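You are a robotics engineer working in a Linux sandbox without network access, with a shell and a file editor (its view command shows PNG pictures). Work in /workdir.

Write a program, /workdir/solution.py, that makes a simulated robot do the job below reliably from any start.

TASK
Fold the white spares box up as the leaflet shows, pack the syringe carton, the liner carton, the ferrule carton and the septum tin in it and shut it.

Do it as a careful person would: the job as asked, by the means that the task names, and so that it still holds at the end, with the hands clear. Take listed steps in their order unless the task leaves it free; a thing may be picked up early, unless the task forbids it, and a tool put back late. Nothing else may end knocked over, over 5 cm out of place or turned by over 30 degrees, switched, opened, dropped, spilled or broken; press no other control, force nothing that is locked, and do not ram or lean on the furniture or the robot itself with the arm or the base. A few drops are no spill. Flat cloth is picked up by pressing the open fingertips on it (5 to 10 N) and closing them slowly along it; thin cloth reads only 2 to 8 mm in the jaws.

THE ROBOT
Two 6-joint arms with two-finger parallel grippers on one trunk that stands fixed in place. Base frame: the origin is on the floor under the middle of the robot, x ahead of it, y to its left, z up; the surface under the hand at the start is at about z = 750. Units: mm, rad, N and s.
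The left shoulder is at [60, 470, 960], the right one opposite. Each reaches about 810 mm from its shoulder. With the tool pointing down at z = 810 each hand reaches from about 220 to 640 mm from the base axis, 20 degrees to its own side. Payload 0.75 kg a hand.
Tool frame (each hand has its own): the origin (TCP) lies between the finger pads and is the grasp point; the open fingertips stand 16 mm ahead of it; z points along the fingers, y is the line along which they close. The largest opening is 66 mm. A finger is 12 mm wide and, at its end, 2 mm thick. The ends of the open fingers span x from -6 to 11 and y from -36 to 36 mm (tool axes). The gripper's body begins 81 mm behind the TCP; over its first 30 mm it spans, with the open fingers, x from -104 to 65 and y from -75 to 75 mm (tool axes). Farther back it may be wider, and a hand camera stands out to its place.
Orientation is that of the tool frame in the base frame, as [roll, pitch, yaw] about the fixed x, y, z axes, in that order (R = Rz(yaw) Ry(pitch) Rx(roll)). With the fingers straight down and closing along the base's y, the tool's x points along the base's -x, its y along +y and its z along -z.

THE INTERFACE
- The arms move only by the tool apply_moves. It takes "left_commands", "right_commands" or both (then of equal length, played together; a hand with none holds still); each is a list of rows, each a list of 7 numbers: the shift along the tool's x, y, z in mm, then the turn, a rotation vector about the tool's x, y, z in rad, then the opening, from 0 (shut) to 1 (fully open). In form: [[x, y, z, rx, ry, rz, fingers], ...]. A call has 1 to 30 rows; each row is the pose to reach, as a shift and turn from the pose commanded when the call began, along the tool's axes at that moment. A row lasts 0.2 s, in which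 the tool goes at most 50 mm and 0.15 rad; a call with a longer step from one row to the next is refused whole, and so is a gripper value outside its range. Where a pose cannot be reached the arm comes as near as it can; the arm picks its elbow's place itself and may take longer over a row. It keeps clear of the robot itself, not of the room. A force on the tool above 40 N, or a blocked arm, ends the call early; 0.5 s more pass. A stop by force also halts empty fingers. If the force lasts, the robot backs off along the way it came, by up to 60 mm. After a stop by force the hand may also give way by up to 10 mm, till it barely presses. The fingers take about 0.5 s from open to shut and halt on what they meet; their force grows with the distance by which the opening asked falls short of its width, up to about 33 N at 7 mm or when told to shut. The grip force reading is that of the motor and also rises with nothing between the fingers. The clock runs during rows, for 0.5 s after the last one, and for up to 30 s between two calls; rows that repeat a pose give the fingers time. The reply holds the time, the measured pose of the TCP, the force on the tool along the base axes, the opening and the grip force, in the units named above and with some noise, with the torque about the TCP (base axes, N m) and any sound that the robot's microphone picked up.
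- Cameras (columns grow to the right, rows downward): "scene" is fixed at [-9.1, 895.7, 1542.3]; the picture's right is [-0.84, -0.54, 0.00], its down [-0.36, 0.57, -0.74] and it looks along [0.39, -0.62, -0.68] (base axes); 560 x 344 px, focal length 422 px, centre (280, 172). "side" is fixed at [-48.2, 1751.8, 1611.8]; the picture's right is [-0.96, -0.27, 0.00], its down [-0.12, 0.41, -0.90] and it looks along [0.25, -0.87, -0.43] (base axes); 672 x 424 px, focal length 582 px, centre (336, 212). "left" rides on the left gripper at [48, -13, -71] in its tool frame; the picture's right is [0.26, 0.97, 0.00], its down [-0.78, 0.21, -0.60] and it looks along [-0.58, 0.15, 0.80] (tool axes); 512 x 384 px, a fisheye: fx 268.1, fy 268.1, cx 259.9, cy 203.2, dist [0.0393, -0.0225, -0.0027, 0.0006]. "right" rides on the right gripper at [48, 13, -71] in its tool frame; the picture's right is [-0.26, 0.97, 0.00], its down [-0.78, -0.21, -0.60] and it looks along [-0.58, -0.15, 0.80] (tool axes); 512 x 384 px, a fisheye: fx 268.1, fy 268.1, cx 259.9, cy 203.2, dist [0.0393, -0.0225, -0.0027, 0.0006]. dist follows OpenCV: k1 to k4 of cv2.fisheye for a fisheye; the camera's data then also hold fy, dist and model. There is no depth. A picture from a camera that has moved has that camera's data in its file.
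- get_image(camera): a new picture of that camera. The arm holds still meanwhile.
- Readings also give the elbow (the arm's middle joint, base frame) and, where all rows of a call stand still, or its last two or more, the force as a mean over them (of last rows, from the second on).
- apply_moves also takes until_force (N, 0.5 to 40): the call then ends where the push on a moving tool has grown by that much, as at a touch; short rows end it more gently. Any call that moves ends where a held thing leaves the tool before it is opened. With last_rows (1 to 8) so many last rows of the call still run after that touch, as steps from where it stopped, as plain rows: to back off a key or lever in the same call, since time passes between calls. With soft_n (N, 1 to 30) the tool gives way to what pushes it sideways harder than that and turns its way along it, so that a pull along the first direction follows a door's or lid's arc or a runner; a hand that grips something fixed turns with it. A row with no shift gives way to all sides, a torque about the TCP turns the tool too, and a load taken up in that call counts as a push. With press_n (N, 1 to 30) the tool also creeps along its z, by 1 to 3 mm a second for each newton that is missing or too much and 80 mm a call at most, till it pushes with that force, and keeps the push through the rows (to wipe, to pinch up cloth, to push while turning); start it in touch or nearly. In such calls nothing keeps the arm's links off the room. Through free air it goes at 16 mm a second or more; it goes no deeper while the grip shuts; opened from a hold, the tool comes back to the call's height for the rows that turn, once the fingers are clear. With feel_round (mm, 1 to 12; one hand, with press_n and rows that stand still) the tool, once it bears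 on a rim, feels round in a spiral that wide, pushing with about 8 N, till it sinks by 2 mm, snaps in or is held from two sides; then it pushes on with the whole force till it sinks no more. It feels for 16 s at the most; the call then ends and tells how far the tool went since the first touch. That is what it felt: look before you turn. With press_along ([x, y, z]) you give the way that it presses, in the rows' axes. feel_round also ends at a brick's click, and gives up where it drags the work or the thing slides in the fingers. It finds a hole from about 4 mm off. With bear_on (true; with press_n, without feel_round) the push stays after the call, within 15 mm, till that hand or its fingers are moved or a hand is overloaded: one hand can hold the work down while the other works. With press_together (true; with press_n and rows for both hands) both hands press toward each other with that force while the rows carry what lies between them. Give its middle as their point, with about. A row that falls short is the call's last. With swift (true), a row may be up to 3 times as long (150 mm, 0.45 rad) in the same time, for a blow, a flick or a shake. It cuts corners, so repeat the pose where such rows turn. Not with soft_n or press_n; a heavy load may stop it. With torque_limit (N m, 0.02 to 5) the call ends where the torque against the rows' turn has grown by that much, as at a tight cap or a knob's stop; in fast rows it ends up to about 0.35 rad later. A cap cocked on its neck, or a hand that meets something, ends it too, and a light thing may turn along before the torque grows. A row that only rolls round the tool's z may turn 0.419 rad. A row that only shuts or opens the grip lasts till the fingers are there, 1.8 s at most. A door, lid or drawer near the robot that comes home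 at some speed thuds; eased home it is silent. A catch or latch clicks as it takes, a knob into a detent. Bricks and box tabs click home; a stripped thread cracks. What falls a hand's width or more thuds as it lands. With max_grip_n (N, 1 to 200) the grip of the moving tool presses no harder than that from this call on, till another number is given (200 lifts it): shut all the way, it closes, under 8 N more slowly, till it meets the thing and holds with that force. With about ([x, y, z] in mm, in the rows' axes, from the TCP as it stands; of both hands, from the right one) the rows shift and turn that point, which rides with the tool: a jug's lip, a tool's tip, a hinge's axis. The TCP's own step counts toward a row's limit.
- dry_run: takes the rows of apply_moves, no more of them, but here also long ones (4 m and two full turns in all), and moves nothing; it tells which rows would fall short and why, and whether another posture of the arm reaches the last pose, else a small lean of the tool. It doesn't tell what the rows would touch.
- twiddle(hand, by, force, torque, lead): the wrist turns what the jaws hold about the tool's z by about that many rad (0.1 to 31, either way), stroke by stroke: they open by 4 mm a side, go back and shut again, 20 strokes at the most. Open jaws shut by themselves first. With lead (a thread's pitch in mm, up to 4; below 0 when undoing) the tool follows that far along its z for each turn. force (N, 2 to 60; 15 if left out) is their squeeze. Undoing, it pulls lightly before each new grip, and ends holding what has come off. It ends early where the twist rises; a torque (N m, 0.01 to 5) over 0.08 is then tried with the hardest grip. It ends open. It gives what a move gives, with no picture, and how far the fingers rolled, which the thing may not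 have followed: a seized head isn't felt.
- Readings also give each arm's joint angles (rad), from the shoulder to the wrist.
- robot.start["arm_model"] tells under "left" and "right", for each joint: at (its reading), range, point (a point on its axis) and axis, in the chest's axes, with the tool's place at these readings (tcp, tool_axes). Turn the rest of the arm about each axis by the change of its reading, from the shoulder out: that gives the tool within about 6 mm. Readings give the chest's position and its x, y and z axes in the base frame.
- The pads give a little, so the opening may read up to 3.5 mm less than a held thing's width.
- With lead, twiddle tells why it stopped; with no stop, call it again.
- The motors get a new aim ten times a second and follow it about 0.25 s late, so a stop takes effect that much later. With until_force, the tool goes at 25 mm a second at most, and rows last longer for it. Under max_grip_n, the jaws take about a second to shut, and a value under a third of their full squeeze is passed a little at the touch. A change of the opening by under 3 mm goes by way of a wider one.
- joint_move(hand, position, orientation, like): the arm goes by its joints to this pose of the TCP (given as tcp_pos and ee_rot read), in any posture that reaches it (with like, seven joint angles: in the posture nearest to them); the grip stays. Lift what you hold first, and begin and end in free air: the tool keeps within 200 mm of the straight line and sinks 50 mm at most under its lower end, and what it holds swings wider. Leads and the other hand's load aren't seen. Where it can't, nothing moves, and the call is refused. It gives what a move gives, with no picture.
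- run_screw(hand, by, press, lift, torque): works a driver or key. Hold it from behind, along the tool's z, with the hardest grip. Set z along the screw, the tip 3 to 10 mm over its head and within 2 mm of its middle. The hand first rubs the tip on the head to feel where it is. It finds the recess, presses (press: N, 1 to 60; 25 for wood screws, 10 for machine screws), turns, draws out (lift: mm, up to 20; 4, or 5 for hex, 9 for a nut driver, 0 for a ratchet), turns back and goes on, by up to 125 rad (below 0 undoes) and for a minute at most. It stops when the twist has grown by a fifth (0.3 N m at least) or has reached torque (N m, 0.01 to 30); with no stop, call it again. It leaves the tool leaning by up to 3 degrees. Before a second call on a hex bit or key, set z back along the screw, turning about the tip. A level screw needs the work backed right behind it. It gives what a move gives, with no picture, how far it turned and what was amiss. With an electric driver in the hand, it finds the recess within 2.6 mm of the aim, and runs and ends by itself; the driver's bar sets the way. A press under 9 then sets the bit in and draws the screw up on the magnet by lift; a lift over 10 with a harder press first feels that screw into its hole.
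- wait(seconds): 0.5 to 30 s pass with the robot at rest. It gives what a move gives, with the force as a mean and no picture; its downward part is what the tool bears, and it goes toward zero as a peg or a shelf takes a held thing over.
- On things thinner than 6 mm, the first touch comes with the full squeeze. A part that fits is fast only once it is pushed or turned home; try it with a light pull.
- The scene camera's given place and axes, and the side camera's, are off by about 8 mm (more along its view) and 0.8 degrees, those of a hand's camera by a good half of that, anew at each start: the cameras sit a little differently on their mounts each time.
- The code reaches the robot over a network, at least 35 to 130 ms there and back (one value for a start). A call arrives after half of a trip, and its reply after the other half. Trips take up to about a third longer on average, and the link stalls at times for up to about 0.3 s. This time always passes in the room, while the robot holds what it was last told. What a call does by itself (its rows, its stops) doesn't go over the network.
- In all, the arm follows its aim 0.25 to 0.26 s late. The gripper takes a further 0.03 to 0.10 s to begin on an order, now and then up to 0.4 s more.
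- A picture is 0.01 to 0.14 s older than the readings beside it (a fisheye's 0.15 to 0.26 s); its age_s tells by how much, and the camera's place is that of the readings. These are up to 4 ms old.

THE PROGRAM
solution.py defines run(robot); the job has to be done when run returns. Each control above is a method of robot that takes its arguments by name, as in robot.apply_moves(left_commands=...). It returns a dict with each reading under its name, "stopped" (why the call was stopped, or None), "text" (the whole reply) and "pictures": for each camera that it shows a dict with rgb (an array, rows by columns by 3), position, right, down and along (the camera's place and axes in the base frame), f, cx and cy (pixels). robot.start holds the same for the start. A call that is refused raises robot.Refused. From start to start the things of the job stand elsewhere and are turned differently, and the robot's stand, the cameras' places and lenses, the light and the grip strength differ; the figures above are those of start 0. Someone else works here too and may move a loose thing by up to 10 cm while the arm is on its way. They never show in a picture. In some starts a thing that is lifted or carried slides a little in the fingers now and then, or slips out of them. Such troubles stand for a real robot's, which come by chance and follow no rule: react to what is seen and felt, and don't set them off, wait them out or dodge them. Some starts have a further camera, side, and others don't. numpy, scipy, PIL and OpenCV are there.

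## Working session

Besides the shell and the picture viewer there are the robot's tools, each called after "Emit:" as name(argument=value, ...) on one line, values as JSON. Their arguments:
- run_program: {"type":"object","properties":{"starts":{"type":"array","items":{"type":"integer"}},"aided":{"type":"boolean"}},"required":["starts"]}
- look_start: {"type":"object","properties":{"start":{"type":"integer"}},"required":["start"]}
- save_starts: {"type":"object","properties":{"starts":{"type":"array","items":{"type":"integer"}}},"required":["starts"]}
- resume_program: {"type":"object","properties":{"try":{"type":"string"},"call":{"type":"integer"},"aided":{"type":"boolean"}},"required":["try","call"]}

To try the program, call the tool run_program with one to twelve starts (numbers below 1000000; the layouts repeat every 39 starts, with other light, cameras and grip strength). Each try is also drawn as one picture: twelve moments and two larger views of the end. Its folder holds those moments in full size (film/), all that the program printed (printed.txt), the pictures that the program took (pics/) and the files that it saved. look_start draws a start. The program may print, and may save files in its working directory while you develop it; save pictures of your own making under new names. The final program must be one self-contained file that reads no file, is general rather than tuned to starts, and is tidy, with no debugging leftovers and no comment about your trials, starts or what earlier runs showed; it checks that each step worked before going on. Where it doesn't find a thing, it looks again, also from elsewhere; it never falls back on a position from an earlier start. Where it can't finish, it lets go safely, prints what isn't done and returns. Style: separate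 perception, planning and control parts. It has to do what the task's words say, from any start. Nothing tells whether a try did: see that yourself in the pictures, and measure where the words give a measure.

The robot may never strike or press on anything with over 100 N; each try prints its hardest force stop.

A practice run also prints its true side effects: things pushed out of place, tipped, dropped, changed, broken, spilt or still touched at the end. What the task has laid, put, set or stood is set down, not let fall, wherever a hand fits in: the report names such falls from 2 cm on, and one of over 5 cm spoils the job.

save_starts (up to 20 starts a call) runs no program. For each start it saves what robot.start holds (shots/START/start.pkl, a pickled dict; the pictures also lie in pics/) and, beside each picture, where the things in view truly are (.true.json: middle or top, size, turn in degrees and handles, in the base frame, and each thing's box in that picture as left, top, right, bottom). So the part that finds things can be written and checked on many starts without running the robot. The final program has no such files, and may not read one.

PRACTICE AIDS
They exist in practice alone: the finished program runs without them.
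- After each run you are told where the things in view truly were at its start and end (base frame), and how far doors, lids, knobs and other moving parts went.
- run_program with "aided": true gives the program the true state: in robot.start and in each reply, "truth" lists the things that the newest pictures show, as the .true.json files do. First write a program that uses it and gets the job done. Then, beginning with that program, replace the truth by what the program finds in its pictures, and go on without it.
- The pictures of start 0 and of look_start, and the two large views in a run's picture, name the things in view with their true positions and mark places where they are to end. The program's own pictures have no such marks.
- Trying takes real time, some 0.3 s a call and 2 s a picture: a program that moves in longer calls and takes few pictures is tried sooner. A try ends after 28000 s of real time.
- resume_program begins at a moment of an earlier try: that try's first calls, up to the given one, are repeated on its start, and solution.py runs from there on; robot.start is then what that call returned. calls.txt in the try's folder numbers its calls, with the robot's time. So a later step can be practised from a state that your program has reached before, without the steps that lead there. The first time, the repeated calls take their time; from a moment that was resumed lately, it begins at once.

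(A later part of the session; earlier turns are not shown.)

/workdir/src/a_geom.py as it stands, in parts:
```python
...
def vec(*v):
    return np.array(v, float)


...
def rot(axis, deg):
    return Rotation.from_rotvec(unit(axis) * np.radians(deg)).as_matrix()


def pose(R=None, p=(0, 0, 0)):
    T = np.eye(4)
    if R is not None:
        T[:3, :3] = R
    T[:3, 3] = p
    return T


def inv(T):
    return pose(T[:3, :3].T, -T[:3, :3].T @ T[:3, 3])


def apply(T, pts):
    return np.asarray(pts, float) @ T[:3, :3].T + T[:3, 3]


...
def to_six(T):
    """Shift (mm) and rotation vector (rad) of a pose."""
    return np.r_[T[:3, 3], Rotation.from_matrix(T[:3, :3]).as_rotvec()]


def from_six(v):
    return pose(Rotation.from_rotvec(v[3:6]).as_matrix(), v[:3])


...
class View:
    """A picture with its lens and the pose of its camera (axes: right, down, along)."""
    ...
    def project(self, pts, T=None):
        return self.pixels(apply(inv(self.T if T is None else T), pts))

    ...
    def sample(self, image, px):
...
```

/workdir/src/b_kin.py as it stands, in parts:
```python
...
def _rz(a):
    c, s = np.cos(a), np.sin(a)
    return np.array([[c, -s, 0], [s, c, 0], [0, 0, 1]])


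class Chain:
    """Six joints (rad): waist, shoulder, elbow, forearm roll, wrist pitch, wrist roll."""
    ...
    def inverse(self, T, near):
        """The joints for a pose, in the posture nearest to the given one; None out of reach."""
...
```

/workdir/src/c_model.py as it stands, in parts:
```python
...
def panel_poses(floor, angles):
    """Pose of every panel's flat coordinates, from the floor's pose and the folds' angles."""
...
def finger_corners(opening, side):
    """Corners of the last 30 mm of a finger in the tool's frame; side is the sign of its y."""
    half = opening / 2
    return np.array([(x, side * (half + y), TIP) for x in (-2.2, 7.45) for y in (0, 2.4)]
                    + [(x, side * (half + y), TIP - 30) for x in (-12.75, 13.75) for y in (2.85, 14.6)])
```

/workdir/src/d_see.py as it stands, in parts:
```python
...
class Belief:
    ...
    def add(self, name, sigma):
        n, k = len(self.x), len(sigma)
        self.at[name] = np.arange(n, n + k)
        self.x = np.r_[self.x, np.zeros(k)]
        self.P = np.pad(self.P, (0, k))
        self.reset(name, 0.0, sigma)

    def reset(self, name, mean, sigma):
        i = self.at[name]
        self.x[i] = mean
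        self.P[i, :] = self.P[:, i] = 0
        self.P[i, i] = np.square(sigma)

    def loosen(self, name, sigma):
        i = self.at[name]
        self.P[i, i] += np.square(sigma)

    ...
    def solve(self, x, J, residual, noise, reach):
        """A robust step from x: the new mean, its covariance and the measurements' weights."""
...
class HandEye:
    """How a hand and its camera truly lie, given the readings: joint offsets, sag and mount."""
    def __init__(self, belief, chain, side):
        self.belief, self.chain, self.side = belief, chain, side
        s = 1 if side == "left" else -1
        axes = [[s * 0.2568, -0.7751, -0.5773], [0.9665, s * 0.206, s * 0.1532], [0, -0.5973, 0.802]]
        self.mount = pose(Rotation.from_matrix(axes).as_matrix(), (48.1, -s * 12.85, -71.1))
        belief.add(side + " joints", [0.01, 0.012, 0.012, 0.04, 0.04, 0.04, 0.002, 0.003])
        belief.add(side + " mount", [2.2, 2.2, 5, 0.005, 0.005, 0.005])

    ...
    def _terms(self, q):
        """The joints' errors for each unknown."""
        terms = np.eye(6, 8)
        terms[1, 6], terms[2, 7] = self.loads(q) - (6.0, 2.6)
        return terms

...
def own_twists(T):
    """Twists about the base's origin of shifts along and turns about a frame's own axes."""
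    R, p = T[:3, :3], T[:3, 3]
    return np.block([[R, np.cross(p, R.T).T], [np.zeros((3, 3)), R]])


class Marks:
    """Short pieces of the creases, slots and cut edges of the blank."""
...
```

```bash
cd /workdir; cat >> src/d_see.py <<'E'

    def seen_from(self, poses, eye):
        """Ends of every piece as it shows from a point, the width of its dark line (0: a plain edge)
        and whether the other panels leave it in sight."""
        stack = np.array([poses[n] for n in NAMES])
        R, origin = stack[self.panel, :3, :3], stack[self.panel, :3, 3]
        a, b, out = (np.einsum("nij,nj->ni", R, v) for v in (self.a + Z * CARD / 2, self.b + Z * CARD / 2, self.normal))
        a, b = a + origin, b + origin
        to_eye = eye - (a + b) / 2
        to_eye /= np.linalg.norm(to_eye, axis=1)[:, None]
        own, other = R[:, :, 2], stack[self.parent, :3, 2]
        faces, other_faces, cut_faces = ((v * to_eye).sum(1) for v in (own, other, out))
        inside = self.crease & (faces > 0) & (other_faces > 0)
        outside = self.crease & (faces <= 0) & (other_faces <= 0)
        dark_cut = ~self.crease & (cut_faces > 0.35)
        middle = (own + other) / np.maximum(1 + (own * other).sum(1), 0.5)[:, None]
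        rim = np.cross(b - a, to_eye)
        rim *= (np.sign((rim * out).sum(1)) / np.linalg.norm(rim, axis=1))[:, None]
        shift = np.where(self.crease[:, None], rim, own * np.sign(faces)[:, None])
        shift[inside], shift[outside], shift[dark_cut] = middle[inside], -0.8 * middle[outside], 0
        a, b = a + shift * CARD / 2, b + shift * CARD / 2
        width = np.where(inside, 5.0, np.where(dark_cut, CARD * cut_faces, 0.0))
        grazing = (np.abs(faces) < 0.12) | (outside & ((own * other).sum(1) > 0.9))
        return a, b, width, ~(hidden(a, eye, poses) | hidden(b, eye, poses) | grazing)


def hidden(points, eye, poses, margin=1.5):
    """Which points have a panel between them and the eye."""
    covered = np.zeros(len(points), bool)
    distance = np.linalg.norm(points - eye, axis=1)
    for name, panel in PANELS.items():
        back = inv(poses[name] @ pose(None, Z * CARD / 2))
        p, e = apply(back, points), apply(back, eye)
        share = p[:, 2] / (p[:, 2] - e[2] + 1e-9)
        hit = p + share[:, None] * (e - p)
        covered |= (share * distance > 3) & (share < 1) & (np.abs(p[:, 2]) > 0.4) & (panel.outside(hit[:, :2]) < margin)
    return covered


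class EdgeImage:
    """Responses of a picture to dark lines and plain edges, across given pieces of line."""

    STEP = 0.5

    def __init__(self, view):
        self.view = view
        rgb = view.rgb.astype(np.float32)
        self.log = np.log(rgb + 8)
        bright = np.percentile(rgb.max(2), 85)
        dark = ndimage.binary_opening(rgb.max(2) < 0.36 * bright, iterations=3)
        clear = ~ndimage.binary_dilation(dark, iterations=4)
        clear[:3], clear[-3:], clear[:, :3], clear[:, -3:] = False, False, False, False
        self.clear = clear.astype(np.float32)

    def respond(self, line, normal, width, reach):
        """line: pixels along each piece. Gives the offsets and the response at each of them."""
        pad = 20
        offsets = np.arange(-np.ceil(reach / self.STEP) - pad, np.ceil(reach / self.STEP) + pad + 1) * self.STEP
        px = line[:, :, None, :] + offsets[None, None, :, None] * normal[:, None, None, :]
        strips = self.view.sample(self.log, px)
        profile = 0.5 * (strips.mean(1) + np.median(strips, 1))
        grey = profile.mean(2)
        tint = profile - grey[..., None]
        response = np.zeros(grey.shape)
        scale = np.where(width > 0, np.clip(np.round(0.8 * width) / 2, 1.0, 4.0), 0.0)
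        for s in np.unique(scale):
            k, sigma = scale == s, max(s, 1.0) / self.STEP
            if s > 0:
                response[k] = 2.5 * sigma**2 * ndimage.gaussian_filter1d(grey[k], sigma, 1, order=2)
            else:
                slope, hue = (ndimage.gaussian_filter1d(v[k], sigma, 1, order=1) for v in (grey, tint))
                response[k] = 2.0 * sigma * np.sqrt(slope**2 + 4 * (hue**2).sum(2))
        response *= self.view.sample(self.clear, px).min(1) > 0.99
        return offsets[pad:-pad], response[:, pad:-pad]


def best_peaks(offsets, response, spread, floor):
    """For each row the likeliest peak, given how far from zero it may lie: offset and height."""
    left, here, right = response[:, :-2], response[:, 1:-1], response[:, 2:]
    peak = (here > left) & (here >= right) & (here > floor) & (left > 0) & (right > 0)
    score = peak * np.sqrt(np.clip(here, 0, 8 * floor)) * np.exp(-0.5 * (offsets[1:-1] / spread[:, None])**2)
    rows, k = np.arange(len(score)), score.argmax(1)
    a, b, c = left[rows, k], here[rows, k], right[rows, k]
    fine = 0.5 * (a - c) / np.minimum(a - 2 * b + c, -1e-9)
    found = score[rows, k] > 0.01 * np.sqrt(floor)
    return np.where(found, offsets[k + 1] + fine * (offsets[1] - offsets[0]), 0.0), b * found


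class Tracker:
    """Fits the jointed model of the box and the fingers' outline to the hand cameras' pictures."""

    PLAY = [0.3, 0.3, 0.3, 0.002, 0.002, 0.002]

    def __init__(self, chains):
        self.belief = Belief()
        self.eyes = {side: HandEye(self.belief, chain, side) for side, chain in chains.items()}
        self.belief.add("play", self.PLAY)
        self.belief.add("box", [1, 1, 1, 1, 1, 1])
        self.belief.add("folds", np.full(len(HINGES), 1e-3))
        self.marks = Marks()
        self.used = None

    # ---- state

    def floor(self, x=None):
        b = (self.belief.x if x is None else x)[self.belief.at["box"]]
        return pose(_rz(b[5]), b[:3] + Z * TABLE_Z) @ from_six(vec(0, 0, 0, b[3], b[4], 0))

    def angles(self, x=None):
        return dict(zip(HINGES, np.degrees((self.belief.x if x is None else x)[self.belief.at["folds"]])))

    def poses(self, x=None):
        return panel_poses(self.floor(x), self.angles(x))

    def place_box(self, x, y, yaw, mm, deg):
        self.belief.reset("box", [x, y, 0, 0, 0, np.radians(yaw)], [mm, mm, 0.7, 1e-3, 1e-3, np.radians(deg)])

    def box_may_move(self, mm, deg):
        self.belief.loosen("box", [mm, mm, 0, 0, 0, np.radians(deg)])

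    def expect(self, hinge, angle, spread):
        i = self.belief.at["folds"][HINGES.index(hinge)]
        self.belief.x[i] = np.radians(angle)
        self.belief.P[i, :] = self.belief.P[:, i] = 0
        self.belief.P[i, i] = np.radians(spread)**2

    # ---- measurements

    def _joints(self, view, side, near):
        eye = self.eyes[side]
        return eye.chain.inverse(view.T @ inv(eye.mount), near)

    def _slopes(self, view, camera, points, normal):
        """Change of each point's pixel, along its normal, for a twist of the point (n x 6)."""
        base = view.project(points, camera)
        g = np.stack([((view.project(points + 0.01 * e, camera) - base) * normal).sum(1) for e in (X, Y, Z)], 1) / 0.01
        return np.c_[g, np.cross(points, g)]

    def _predict(self, view, side, q, x):
        """The pieces in sight: pixels along them, normals, dark widths, pixels per mm and the Jacobian."""
        eye, at, m = self.eyes[side], self.belief.at, self.marks
        camera, poses = eye.camera(q, x)[1], self.poses(x)
        a, b, width, visible = m.seen_from(poses, camera[:3, 3])
        line = view.project(a[:, None] + (b - a)[:, None] * np.linspace(0.03, 0.97, 9)[None, :, None], camera)
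        along = line[:, -1] - line[:, 0]
        length = np.linalg.norm(along, axis=1) + 1e-9
        normal = np.c_[-along[:, 1], along[:, 0]] / length[:, None]
        centre = line[:, 4]
        visible &= (length > 6) & (line.min((1, 2)) > 0) & (centre[:, 0] < view.width) & (centre[:, 1] < view.height)
        slopes = self._slopes(view, camera, (a + b) / 2, normal)
        zoom = np.linalg.norm(slopes[:, :3], axis=1)
        apart = centre[None] - centre[:, None]
        across, lengthwise = (np.abs((apart * v[:, None]).sum(2)) for v in (normal, along / length[:, None]))
        rival = (np.abs(normal @ normal.T) > 0.95) & (lengthwise < 0.55 * length[:, None]) & visible[None]
        rival &= across < np.maximum(3.5, 1.6 * width * zoom)[:, None]
        np.fill_diagonal(rival, False)
        visible &= ~rival.any(1)
        J = np.zeros((len(a), len(x)))
        for block, twists in eye.twists(q, x).items():
            J[:, at[block]] = -slopes @ twists
        box = own_twists(poses["floor"])
        box[:3, :3] = np.eye(3)
        J[:, at["box"]] = slopes @ box
        for k, name in enumerate(HINGES):
            axis, point = poses[name][:3, :3] @ PANELS[name].axis, apply(poses[name], PANELS[name].hinge)
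            J[:, at["folds"][k]] = m.carried[:, k] * (slopes @ np.r_[np.cross(point, axis), axis])
        k = np.flatnonzero(visible)
        return k, line[k], normal[k], width[k] * zoom[k], zoom[k], J[k]

    def see_box(self, view, side, near):
        """Takes in one picture of the box; gives the share of the expected edges that were found."""
        belief = self.belief
        belief.reset("play", 0.0, self.PLAY)
        image, q = EdgeImage(view), self._joints(view, side, near)
        x, P, share = belief.x.copy(), belief.P, 0.0
        for doubt in (1, 0.6, 0.35, 0.2, 0.1, 0.04, 0):
            k, line, normal, width, zoom, J = self._predict(view, side, q, x)
            clear = view.sample(image.clear, line).min(1) > 0.99
            if clear.sum() < 6:
                return 0.0
            noise = np.hypot(np.where(width > 0, 0.5, 0.7), 0.45 * zoom)
            before, now = (np.sqrt(((J @ C) * J).sum(1)) for C in (belief.P, P))
            spread = np.minimum(np.sqrt((doubt * before)**2 + now**2 + noise**2), 20)
            offsets, response = image.respond(line, normal, width, 3 * spread.max())
            offset, height = best_peaks(offsets, response, 1.3 * spread, 0.018)
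            ok = clear & (height > 0)
            reach = 2.5 * np.hypot(noise, 0.4 * doubt * before)
            trust = noise * np.sqrt(1 + 0.03 / np.maximum(height, 1e-3)) * (1 + 2 * doubt)
            x, P, weight = belief.solve(x, J[ok], offset[ok], trust[ok], reach[ok])
            share = (weight > 0.5).sum() / clear.sum()
        belief.x, belief.P = x, P
        self.used = (k[ok], line[ok], normal[ok], offset[ok], weight, line[clear & ~ok])
        return share

    def see_fingers(self, view, side, opening):
        """Finds how the camera sits on its mount from the outline of the open fingers."""
        belief, eye = self.belief, self.eyes[side]
        at = belief.at[side + " mount"]
        grey = view.rgb.astype(np.float32).mean(2)
        x, P, good = belief.x.copy(), belief.P, 0
        for spread in (9, 5, 2.5, 1.2, 0.8):
            camera = eye.mount @ from_six(x[at])
            ends, centres = [], []
            for s in (-1, 1):
                corners = finger_corners(opening, s)
                seen = apply(inv(camera), corners)
                hull = cv2.convexHull((seen[:, :2] / seen[:, 2:]).astype(np.float32), returnPoints=False).ravel()
                for i, j in zip(hull, np.roll(hull, 1)):
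                    if abs(i - j) == 4 or (abs(i - j) == 2 and max(i, j) < 4):
                        for t in np.linspace(0.1, 0.9, 6) if abs(i - j) == 4 else (0.3, 0.5, 0.7):
                            ends.append([corners[i] + (corners[j] - corners[i]) * (t + d) for d in (-0.03, 0, 0.03)])
                            centres.append(corners.mean(0))
            ends = np.array(ends)
            line = view.project(ends, camera)
            normal = (line[:, 2] - line[:, 0]) @ [[0, 1], [-1, 0]]
            normal *= (np.sign(((line[:, 1] - view.project(centres, camera)) * normal).sum(1))
                       / np.linalg.norm(normal, axis=1))[:, None]
            offsets = np.arange(-3 * spread - 3, 3 * spread + 3.1, 0.25)
            profile = view.sample(grey, line[:, :, None] + offsets[None, None, :, None] * normal[:, None, None]).mean(1)
            response = ndimage.gaussian_filter1d(profile, 3, 1, order=1) * (np.roll(profile, 10, 1) < 75)
            offset, height = best_peaks(offsets, response, np.full(len(line), 1.5 * spread), 3.0)
            ok = height > 0
            J = np.zeros((len(line), len(x)))
            J[:, at] = -self._slopes(view, camera, ends[:, 1], normal) @ own_twists(camera)
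            x, P, weight = belief.solve(x, J[ok], offset[ok], np.full(ok.sum(), 0.3 + 0.1 * spread), 1.2 * spread)
            good = (weight > 0.6).sum() / len(line)
        if good > 0.7:
            belief.x, belief.P = x, P
        return good > 0.7

    def find_blank(self, view, side, near):
        """Searches a picture for the creases of the flat blank; gives how clearly they stand out."""
        camera = self.eyes[side].camera(self._joints(view, side, near), self.belief.x)[1]
        cell, corner = 2.0, vec(0, -300)
        grid = np.stack(np.meshgrid(np.arange(420), np.arange(580), indexing="ij"), -1) * cell + corner
        px = view.project(np.dstack([grid, np.full(grid.shape[:2], TABLE_Z + CARD)]), camera)
        image = EdgeImage(view)
        grey, clear = view.sample(image.log.mean(2), px), view.sample(image.clear, px) > 0.99
        rough = ndimage.uniform_filter(np.abs(grey - ndimage.gaussian_filter(grey, 3)), 11)
        best = (-np.inf,)
        pieces = [(a[:2], b[:2]) for a, b, c in zip(self.marks.a, self.marks.b, self.marks.crease) if c]
        for yaw in np.arange(-45, 60, 1.5):
            turn = rot(Z, yaw)[:2, :2]
            level = cv2.getRotationMatrix2D((290, 210), yaw, 1.0)
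            score = 0
            g, ok = (cv2.warpAffine(v.astype(np.float32), level, (580, 420), borderValue=0) for v in (grey, clear & (rough < 0.06)))
            for axis in (0, 1):
                sigma = [5.0, 5.0]
                sigma[axis] = 1.5
                ridge = np.clip(ndimage.gaussian_filter(g, sigma, order=[2 * (axis == 0), 2 * (axis == 1)]), -0.006, 0.006)
                ridge = ndimage.maximum_filter1d(ridge * ndimage.minimum_filter(ok > 0.99, 7), 3, axis)
                template = np.zeros((151, 341), np.float32)
                for a, b in pieces:
                    if abs(a[axis] - b[axis]) < 1:
                        cv2.line(template, *[tuple(np.round(e[::-1] / cell + (170, 75)).astype(int)) for e in (a, b)], 1.0)
                score = score + cv2.filter2D(ridge.astype(np.float32), -1, template, borderType=cv2.BORDER_CONSTANT)
            i, j = np.unravel_index(score.argmax(), score.shape)
            place = corner + cell * (vec(210, 290) + turn @ (vec(i, j) - (210, 290)))
            best = max(best, (float(score[i, j]), *place, yaw))
        self.place_box(*best[1:], 4.0, 1.5)
        return best[0]
E
cat > dev.py <<'E'
import sys,pickle,json,glob,time
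for f in ('a_geom','b_kin','c_model','d_see'): exec(open(f'/workdir/src/{f}.py').read())
from PIL import Image
np.set_printoptions(suppress=True,linewidth=200)
def draw(tr,v,k=2,gain=True):
    im=cv2.resize(v.rgb,None,fx=k,fy=k,interpolation=cv2.INTER_CUBIC)
    P=lambda p:((np.asarray(p)+.5)*k-.5).round().astype(np.int32)
    ks,line,n,off,w,miss=tr.used
    for l,nn,o,ww in zip(line,n,off,w):
        cv2.polylines(im,[P(l[2:-2])],False,(0,200,0) if ww>.5 else (255,0,0))
        if ww<=.5:cv2.line(im,tuple(P(l[4])),tuple(P(l[4]+o*nn)),(255,0,0))
    for l in miss:cv2.polylines(im,[P(l[2:-2])],False,(0,0,255))
    return im
def sheet(ims,n,path='v/a.png'):
    h=max(i.shape[0] for i in ims);w=max(i.shape[1] for i in ims)
    W=np.zeros((h*(-(-len(ims)//n)),w*n,3),np.uint8)
    for k,i in enumerate(ims):W[k//n*h:k//n*h+i.shape[0],k%n*w:k%n*w+i.shape[1]]=i
    Image.fromarray(W).save(path)
def joints(r,h):return np.array(r[h+'_joint angles'])[Chain.USED]
E
cat > t1.py <<'E'
exec(open('dev.py').read())
ims=[]
for s in (0,3,5):
    log=pickle.load(open(f'runs/004_start{s}/log.pkl','rb'));st=log[0][1]
    tr=Tracker({h:Chain(st,h) for h in('left','right')});q=joints(st,'left')
    v=View(st['pictures']['left']);t=time.time()
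    print(tr.see_fingers(v,'left',st['left_grip_width']),tr.belief['left mount'].round(3),tr.find_blank(v,'left',q),tr.belief['box'].round(3),st['truth'][0]['centre'],st['truth'][0]['yaw'],time.time()-t)
    print(tr.see_box(v,'left',q))
    for e in log[1:-8]:
        if e[0]=='move' and e[1]=='left':q=joints(e[4],'left')
        if e[0]=='pic' and e[1]=='left':
            v=View(e[2]['pictures']['left']);t=time.time();eye=tr.eyes['left'];qq=tr._joints(v,'left',q)
            x=tr.belief.x.copy();x[tr.belief.at['play']]=0
            T0=inv(tr.floor())@eye.camera(qq,x)[0];sh=tr.see_box(v,'left',q);T1=inv(tr.floor())@eye.camera(qq,tr.belief.x)[0]
            if s!=3:print(round(sh,2),len(tr.used[0]),(T1-T0)[:3,3].round(1),np.degrees(to_six(T1@inv(T0))[3:]).round(2),round(time.time()-t,2))
            if len(ims)<2 or (s==5 and len(ims)<4):ims.append(draw(tr,v))
    print((tr.belief['left joints']*1000).round(1),tr.belief['left mount'].round(3),tr.belief['box'].round(3))
sheet(ims,2)
E
python3 t1.py
```

```text
True [-0.977  0.401  0.782 -0.001 -0.003  0.002] 3.9973201751708984 [413.217 250.167   0.      0.      0.     -0.026] [412.0, 257.0, 751.0] 0.0 4.897794246673584
0.9274193548387096
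0.94 80 [ 3.3 -2.3  1. ] [-0.07  0.1  -0.01] 0.16
0.82 46 [ 0.7  0.8 -0.9] [0.18 0.31 0.16] 0.13
0.94 93 [ 0.2 -0.3  0.2] [-0.01  0.01  0.03] 0.17
0.91 80 [ 0.3 -0.1  0.8] [ 0.07 -0.01  0.05] 0.17
0.95 96 [-0.1  0.5 -0. ] [ 0.18 -0.02 -0.03] 0.17
0.91 52 [ 0.5  0.3 -0.2] [ 0.15 -0.02 -0.03] 0.14
0.98 84 [ 0.3 -0.1  0.3] [-0.13 -0.09  0.04] 0.16
0.95 76 [-0.  -0.6 -0.2] [-0.04 -0.05 -0.03] 0.15
0.98 84 [-0.3  0.3 -0.1] [-0.06  0.11  0.02] 0.16
0.93 82 [ 0.1  0.1 -0.1] [ 0.1  -0.   -0.01] 0.16
0.87 43 [ 0.2  0.1 -0.1] [ 0.06 -0.05 -0.01] 0.13
0.9 55 [-0.   0.3  0.1] [ 0.08 -0.05  0.02] 0.14
0.95 75 [-0.2  0.1 -0.2] [-0.14  0.05  0.02] 0.15
0.94 83 [-0.2 -0.2  0.1] [-0.01 -0.03  0.01] 0.16
0.91 78 [-0.   0.3 -0.2] [-0.12 -0.01 -0.05] 0.15
0.93 83 [ 0.1 -0.3  0.1] [-0.07 -0.03  0.01] 0.15
0.97 66 [0.  0.3 0.2] [ 0.06 -0.02  0.07] 0.15
0.94 97 [ 0.1  0.1 -0. ] [ 0.01 -0.   -0.01] 0.16
0.98 57 [0.  0.  0.1] [-0.02  0.01 -0.02] 0.15
0.85 62 [ 0.2 -0.1  0.2] [-0.04 -0.01  0.03] 0.15
0.79 53 [ 0.1  0.1 -0.2] [ 0.06 -0.   -0.04] 0.14
0.96 111 [-0.6 -0.   0.1] [-0.08 -0.06  0.04] 0.17
[  6.8  -2.2   1.4  -2.5  23.5 -20.5   0.3  -0.3] [-0.527  0.576  0.589  0.    -0.007  0.002] [406.356 255.679  -0.292  -0.001  -0.     -0.001]
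True [-0.112 -2.07   1.572  0.003 -0.    -0.003] 3.4393393993377686 [398.736 195.313   0.      0.      0.      0.105] [389.0, 211.0, 751.0] -4.0 4.742883205413818
0.896
[  2.3  -3.8   7.7 -28.9  -4.6  44.4   0.6   0.7] [-0.058 -1.975  1.456  0.004 -0.    -0.003] [389.184 215.193  -0.216  -0.002   0.001  -0.06 ]
True [ 2.482 -1.677 -0.091  0.003  0.002 -0.004] 3.9840593338012695 [427.53  263.168   0.      0.      0.     -0.288] [435.0, 283.0, 751.0] 15.0 4.760051727294922
0.8169014084507042
0.18 22 [ 2.7 -0.4  0.2] [-0.17  0.1   0.17] 0.18
0.26 26 [ 1.4 -0.1  0.8] [-0.06  0.01  0.09] 0.14
0.23 38 [-0.1 -0.3 -0.2] [0.05 0.08 0.02] 0.17
0.14 19 [ 0.  -0.1 -0.1] [ 0.06  0.02 -0.01] 0.18
0.25 41 [-1.   0.3 -0.1] [ 0.38 -0.01 -0.03] 0.17
0.11 18 [0.3 0.1 0.1] [0.12 0.08 0.13] 0.15
0.11 22 [-0.4  0.2 -1.8] [-0.24  0.23 -0.03] 0.17
0.12 11 [-0.3  0.1 -0.3] [-0.14  0.1   0.06] 0.15
0.21 31 [ 0.2 -0.4  0.6] [-0.08 -0.19  0.01] 0.17
0.16 29 [ 0.3 -0.2  0.6] [-0.17 -0.01 -0.01] 0.17
0.33 29 [ 0.3 -0.1 -0.1] [-0.11 -0.17 -0.01] 0.13
0.19 22 [0.2 0.  0.3] [-0.18 -0.1  -0.04] 0.15
0.15 17 [ 0.1 -0.   0.2] [ 0.04 -0.08  0.  ] 0.16
0.16 32 [-0.  -0.   0.2] [ 0.04 -0.05  0.05] 0.18
0.11 19 [-0.1 -0.1 -0. ] [ 0.04  0.04 -0.05] 0.15
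0.16 24 [ 0.   0.  -0.2] [-0.03  0.    0.02] 0.16
0.16 21 [ 0.1 -0.4 -0. ] [-0.04  0.06  0.01] 0.16
0.1 23 [ 0.1 -0.  -0. ] [ 0.01 -0.03 -0.11] 0.17
0.16 17 [0.1 0.2 0.1] [ 0.04 -0.07  0.01] 0.16
0.08 13 [-0.2  0.2 -0.2] [0.03 0.09 0.04] 0.15
0.1 12 [-0.1 -0.  -0.1] [0.05 0.05 0.03] 0.15
0.13 37 [-0.1 -0.3 -0.1] [-0.05 -0.08 -0.05] 0.18
[  31.6  -16.3   20.4  -23.    33.5 -319.9   -0.     2.6] [ 2.15  -1.756 -0.066  0.002  0.005 -0.003] [439.814 257.506   0.425  -0.      0.001  -0.09 ]
```

```bash
cd /workdir; sed -i 's/getRotationMatrix2D((290, 210), yaw, 1.0)/getRotationMatrix2D((290, 210), -yaw, 1.0)/' src/d_see.py; python3 t1.py | awk 'length>75'
```

```text
True [-0.977  0.401  0.782 -0.001 -0.003  0.002] 3.9973201751708984 [414.787 249.853   0.      0.      0.      0.026] [412.0, 257.0, 751.0] 0.0 4.702861785888672
[  2.8  -2.3   1.5  -2.4  23.4 -20.2   0.3  -0.4] [-0.521  0.584  0.589  0.001 -0.007  0.002] [407.207 257.033  -0.278  -0.001  -0.      0.003]
True [-0.112 -2.07   1.572  0.003 -0.    -0.003] 3.4393393993377686 [381.593 201.585   0.      0.      0.     -0.105] [389.0, 211.0, 751.0] -4.0 4.582089185714722
[ 22.3  -4.1   8.3 -29.   -5.   44.1   0.7   0.3] [-0.043 -1.959  1.455  0.004 -0.001 -0.003] [383.923 208.738  -0.232  -0.002   0.001  -0.08 ]
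True [ 2.482 -1.677 -0.091  0.003  0.002 -0.004] 3.9840593338012695 [435.482 269.985   0.      0.      0.      0.288] [435.0, 283.0, 751.0] 15.0 4.616667747497559
[ 12.9   2.3  -3.4 -16.3  34.8   2.1   0.    0.3] [ 2.74  -1.513 -0.271  0.005 -0.    -0.004] [427.959 281.107  -0.562  -0.001  -0.      0.26 ]
```

View /workdir/v/a.png

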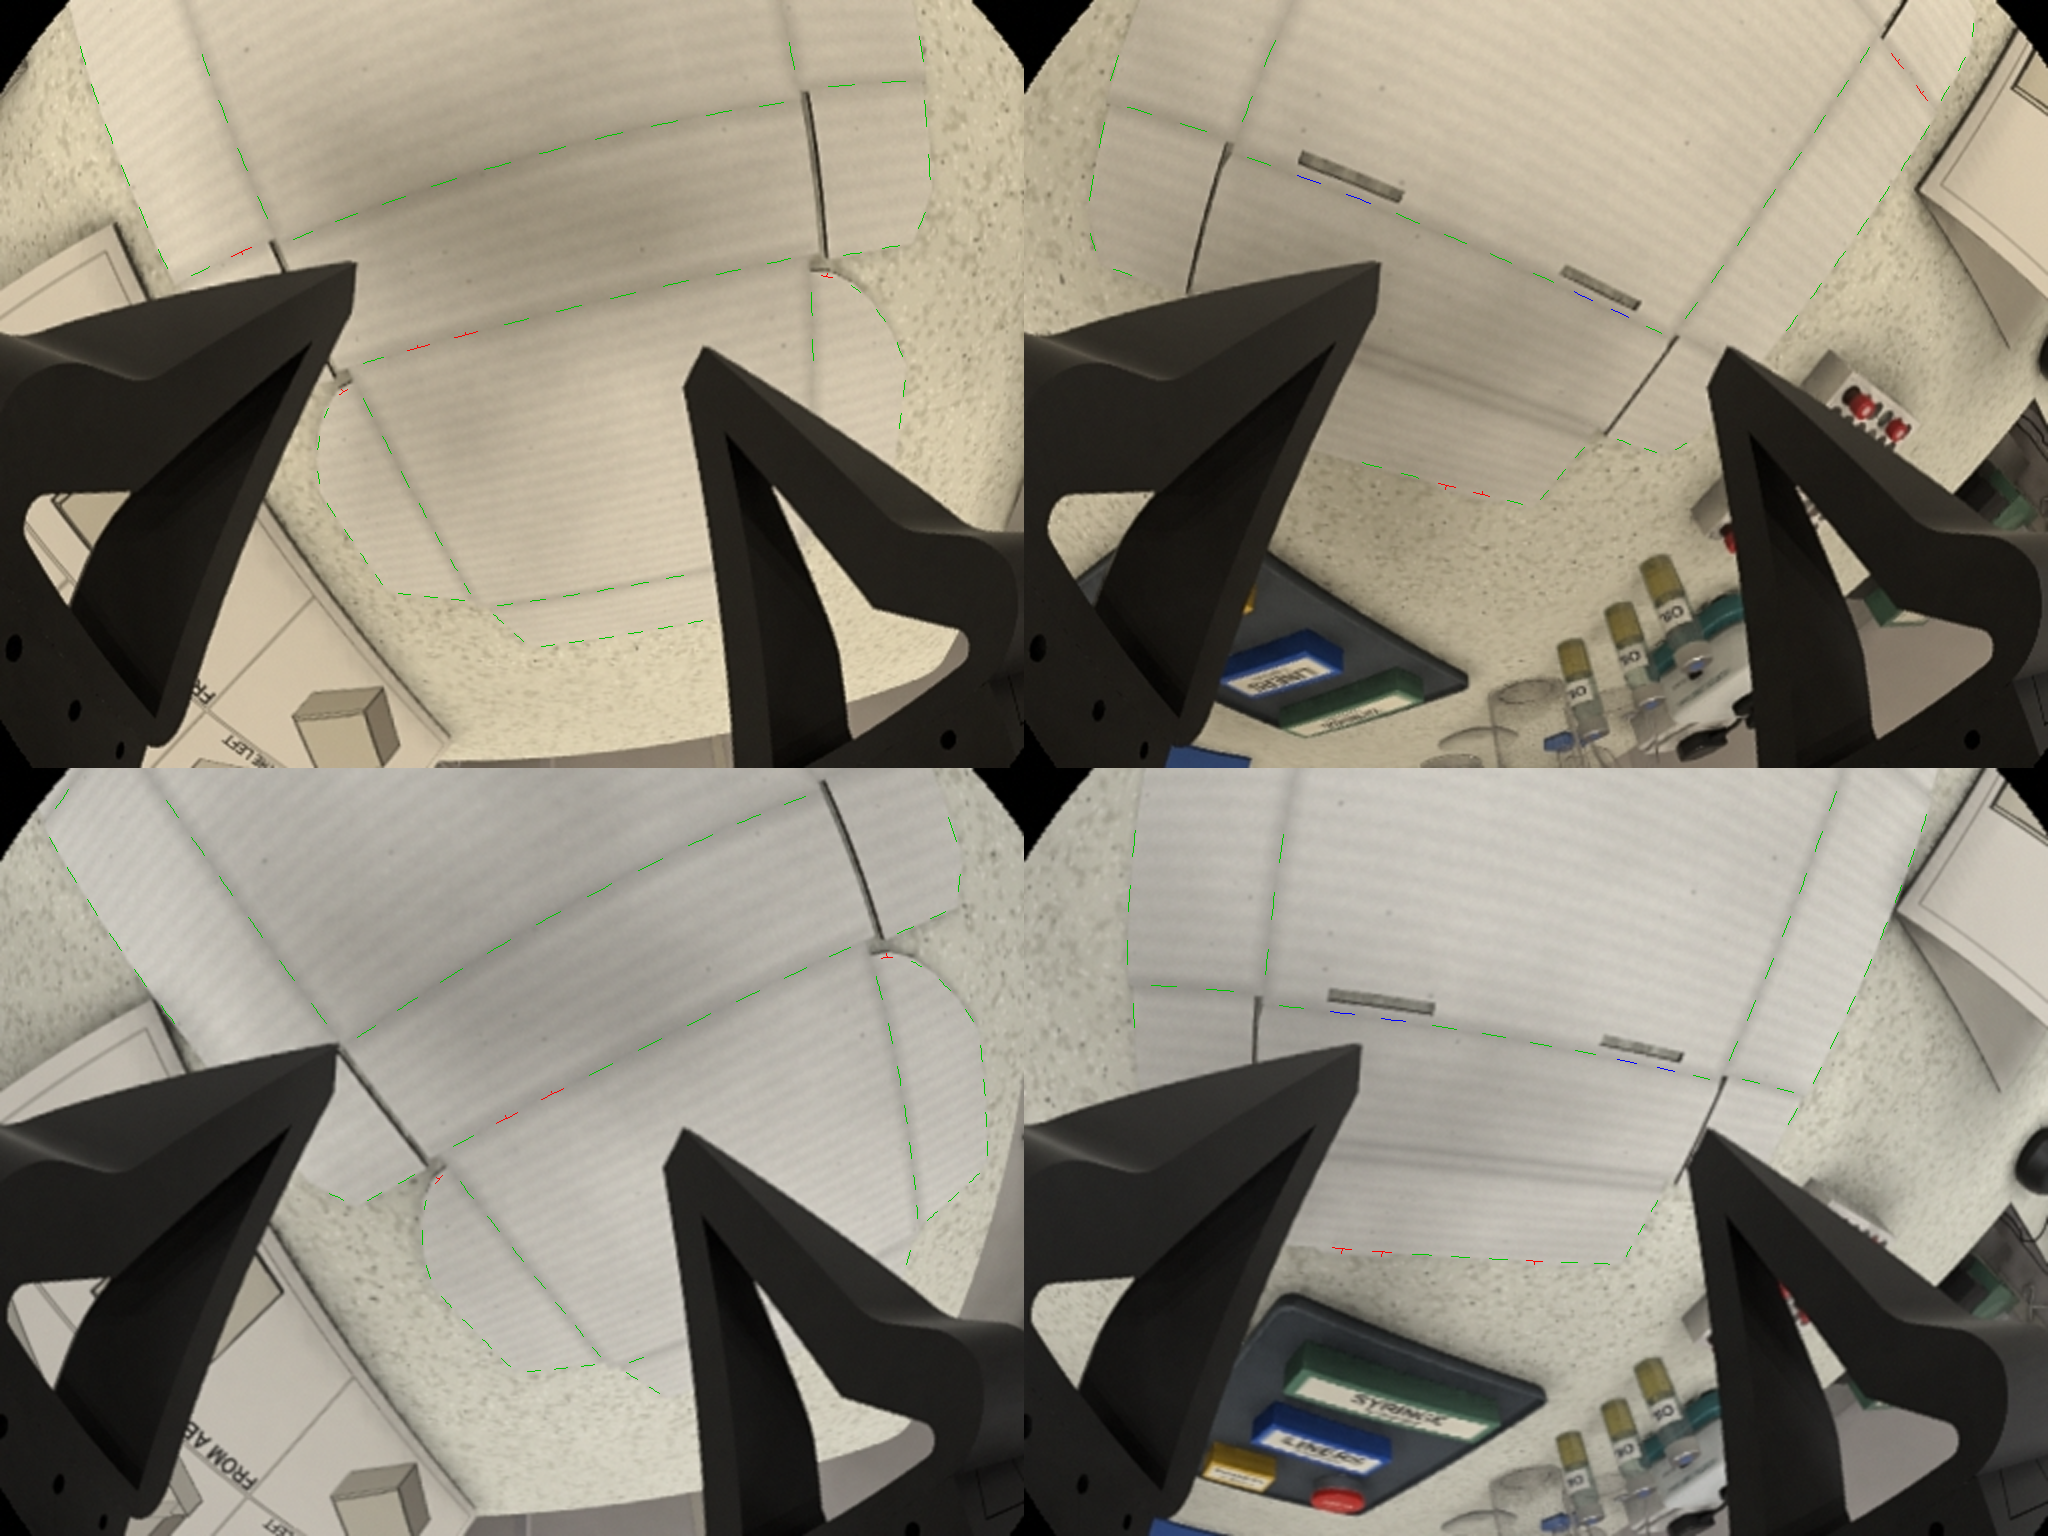

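```bash
cd /workdir; python3 - <<'E'
s=open('src/d_see.py').read()
s=s.replace('''[0.01, 0.012, 0.012, 0.04, 0.04, 0.04, 0.002, 0.003])''','''[0.01, 0.012, 0.012, 0.04, 0.04, 0.04, 0.002, 0.003, 0.002, 0.002, 0.002, 0.002])
        self.heading = np.zeros(6)      # the way in which each joint moved last''')
s=s.replace('''        terms = np.eye(6, 8)
''','''        terms = np.eye(6, 12)
        terms[[0, 3, 4, 5], [8, 9, 10, 11]] = self.heading[[0, 3, 4, 5]]
''')
open('src/d_see.py','w').write(s)
s=open('t1.py').read()
s=s.replace("q=joints(e[4],'left')","q2=joints(e[4],'left');h=tr.eyes['left'].heading;h[:]=np.clip(h+(q2-q)/.004,-1,1);q=q2")
s=s.replace("    print(tr.see_box(v,'left',q))","    tr.box_may_move(6,1);print(tr.see_box(v,'left',q));tr.box_may_move(20,3)")
open('t1.py','w').write(s)
E
python3 t1.py | awk 'length>75 || NR>56'
```

```text
True [-0.977  0.401  0.782 -0.001 -0.003  0.002] 3.9973201751708984 [414.787 249.853   0.      0.      0.      0.026] [412.0, 257.0, 751.0] 0.0 3.8221333026885986
[  1.2  -2.    1.7  -2.3  22.8 -20.    0.3  -0.3  -0.5  -0.6  -0.2   0.2] [-0.539  0.579  0.613  0.001 -0.007  0.002] [407.514 257.602  -0.533  -0.001  -0.      0.005]
True [-0.112 -2.07   1.572  0.003 -0.    -0.003] 3.4393393993377686 [381.593 201.585   0.      0.      0.     -0.105] [389.0, 211.0, 751.0] -4.0 3.9564411640167236
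[ 12.6  -3.9   8.5 -29.3  -5.6  43.9   0.8   0.   -0.4  -0.5   0.2   0.2] [-0.026 -1.952  1.462  0.004 -0.001 -0.003] [386.436 211.924  -0.425  -0.002   0.001  -0.071]
True [ 2.482 -1.677 -0.091  0.003  0.002 -0.004] 3.9840593338012695 [435.482 269.985   0.      0.      0.      0.288] [435.0, 283.0, 751.0] 15.0 4.1957831382751465
[  6.    2.2  -3.1 -16.3  34.8   2.1   0.1  -0.   -0.1  -0.3  -0.1   0.2] [ 2.746 -1.527 -0.257  0.004 -0.001 -0.004] [429.083 283.688  -0.632  -0.001  -0.      0.267]
```

```bash
cd /workdir; python3 - <<'E'
s=open('src/d_see.py').read()
s=s.replace('''0.002, 0.003, 0.002, 0.002, 0.002, 0.002])
        self.heading = np.zeros(6)      # the way in which each joint moved last''','''0.002, 0.003] + [0.005] * 6)''')
s=s.replace('''        terms = np.eye(6, 12)
        terms[[0, 3, 4, 5], [8, 9, 10, 11]] = self.heading[[0, 3, 4, 5]]
''','''        terms = np.c_[np.eye(6, 8), np.diag(q - (0.6, 0.5, 1.5, 0.0, 1.3, 0.5))]
''')
open('src/d_see.py','w').write(s)
s=open('t1.py').read()
s=s.replace("h=tr.eyes['left'].heading;h[:]=np.clip(h+(q2-q)/.004,-1,1);","").replace("if s!=3:print(round(sh,2)","EE.append(np.r_[(T1-T0)[:3,3],np.degrees(to_six(T1@inv(T0))[3:])])\n            if 0:print(round(sh,2)").replace("    tr=Tr","    EE=[];tr=Tr").replace("sheet(ims,2)","    print(np.sqrt((np.array(EE)[6:]**2).mean(0)).round(2))")
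open('t1.py','w').write(s)
E
python3 t1.py | grep -v True; sed -i 's/\[0.005\] \* 6/[0.00005] * 6/' src/d_see.py;  python3 t1.py | grep -v True; sed -i 's/\[0.00005\] \* 6/[0.005] * 6/' src/d_see.py
```

```text
0.9274193548387096
[  1.3  -2.6   1.8  -2.5  23.8 -19.9   0.8  -0.4  -0.2  -1.2   0.3  -1.6  -1.2   0.1] [-0.528  0.576  0.63   0.001 -0.007  0.002] [407.307 257.698  -0.282  -0.001  -0.      0.005]
[0.21 0.25 0.15 0.07 0.04 0.04]
0.888
[ 12.8  -3.4   7.5 -29.1  -4.8  44.3   1.   -0.4  -0.6  -1.7  -0.5  -0.1  -1.    0.2] [-0.034 -1.96   1.46   0.004 -0.001 -0.003] [386.562 211.733  -0.337  -0.002   0.001  -0.071]
[0.3  0.26 0.23 0.07 0.04 0.04]
0.9014084507042254
[  6.2   1.5  -2.6 -16.5  35.6   2.2   0.4  -0.4   0.8  -1.5  -1.3  -1.4  -2.9   0.1] [ 2.734 -1.531 -0.212  0.005 -0.    -0.004] [428.875 283.848  -0.445  -0.001  -0.      0.267]
[0.18 0.23 0.18 0.06 0.05 0.07]
0.9274193548387096
[  1.2  -2.4   2.   -2.5  23.2 -20.1   0.3  -0.5  -0.   -0.    0.   -0.   -0.    0. ] [-0.512  0.584  0.587  0.001 -0.007  0.002] [407.449 257.683  -0.34   -0.001  -0.      0.005]
[0.21 0.24 0.15 0.08 0.04 0.03]
0.888
[ 12.5  -4.    8.3 -29.1  -5.   44.2   0.8  -0.   -0.   -0.    0.   -0.   -0.    0. ] [-0.021 -1.958  1.456  0.004 -0.001 -0.003] [386.44  211.944  -0.278  -0.002   0.001  -0.07 ]
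[0.28 0.25 0.19 0.06 0.05 0.04]
0.9014084507042254
[  6.3   2.4  -3.1 -16.4  34.6   2.    0.1   0.    0.   -0.    0.   -0.   -0.   -0. ] [ 2.754 -1.516 -0.272  0.004 -0.001 -0.004] [429.112 283.583  -0.639  -0.001  -0.      0.266]
[0.18 0.21 0.17 0.07 0.06 0.04]
```

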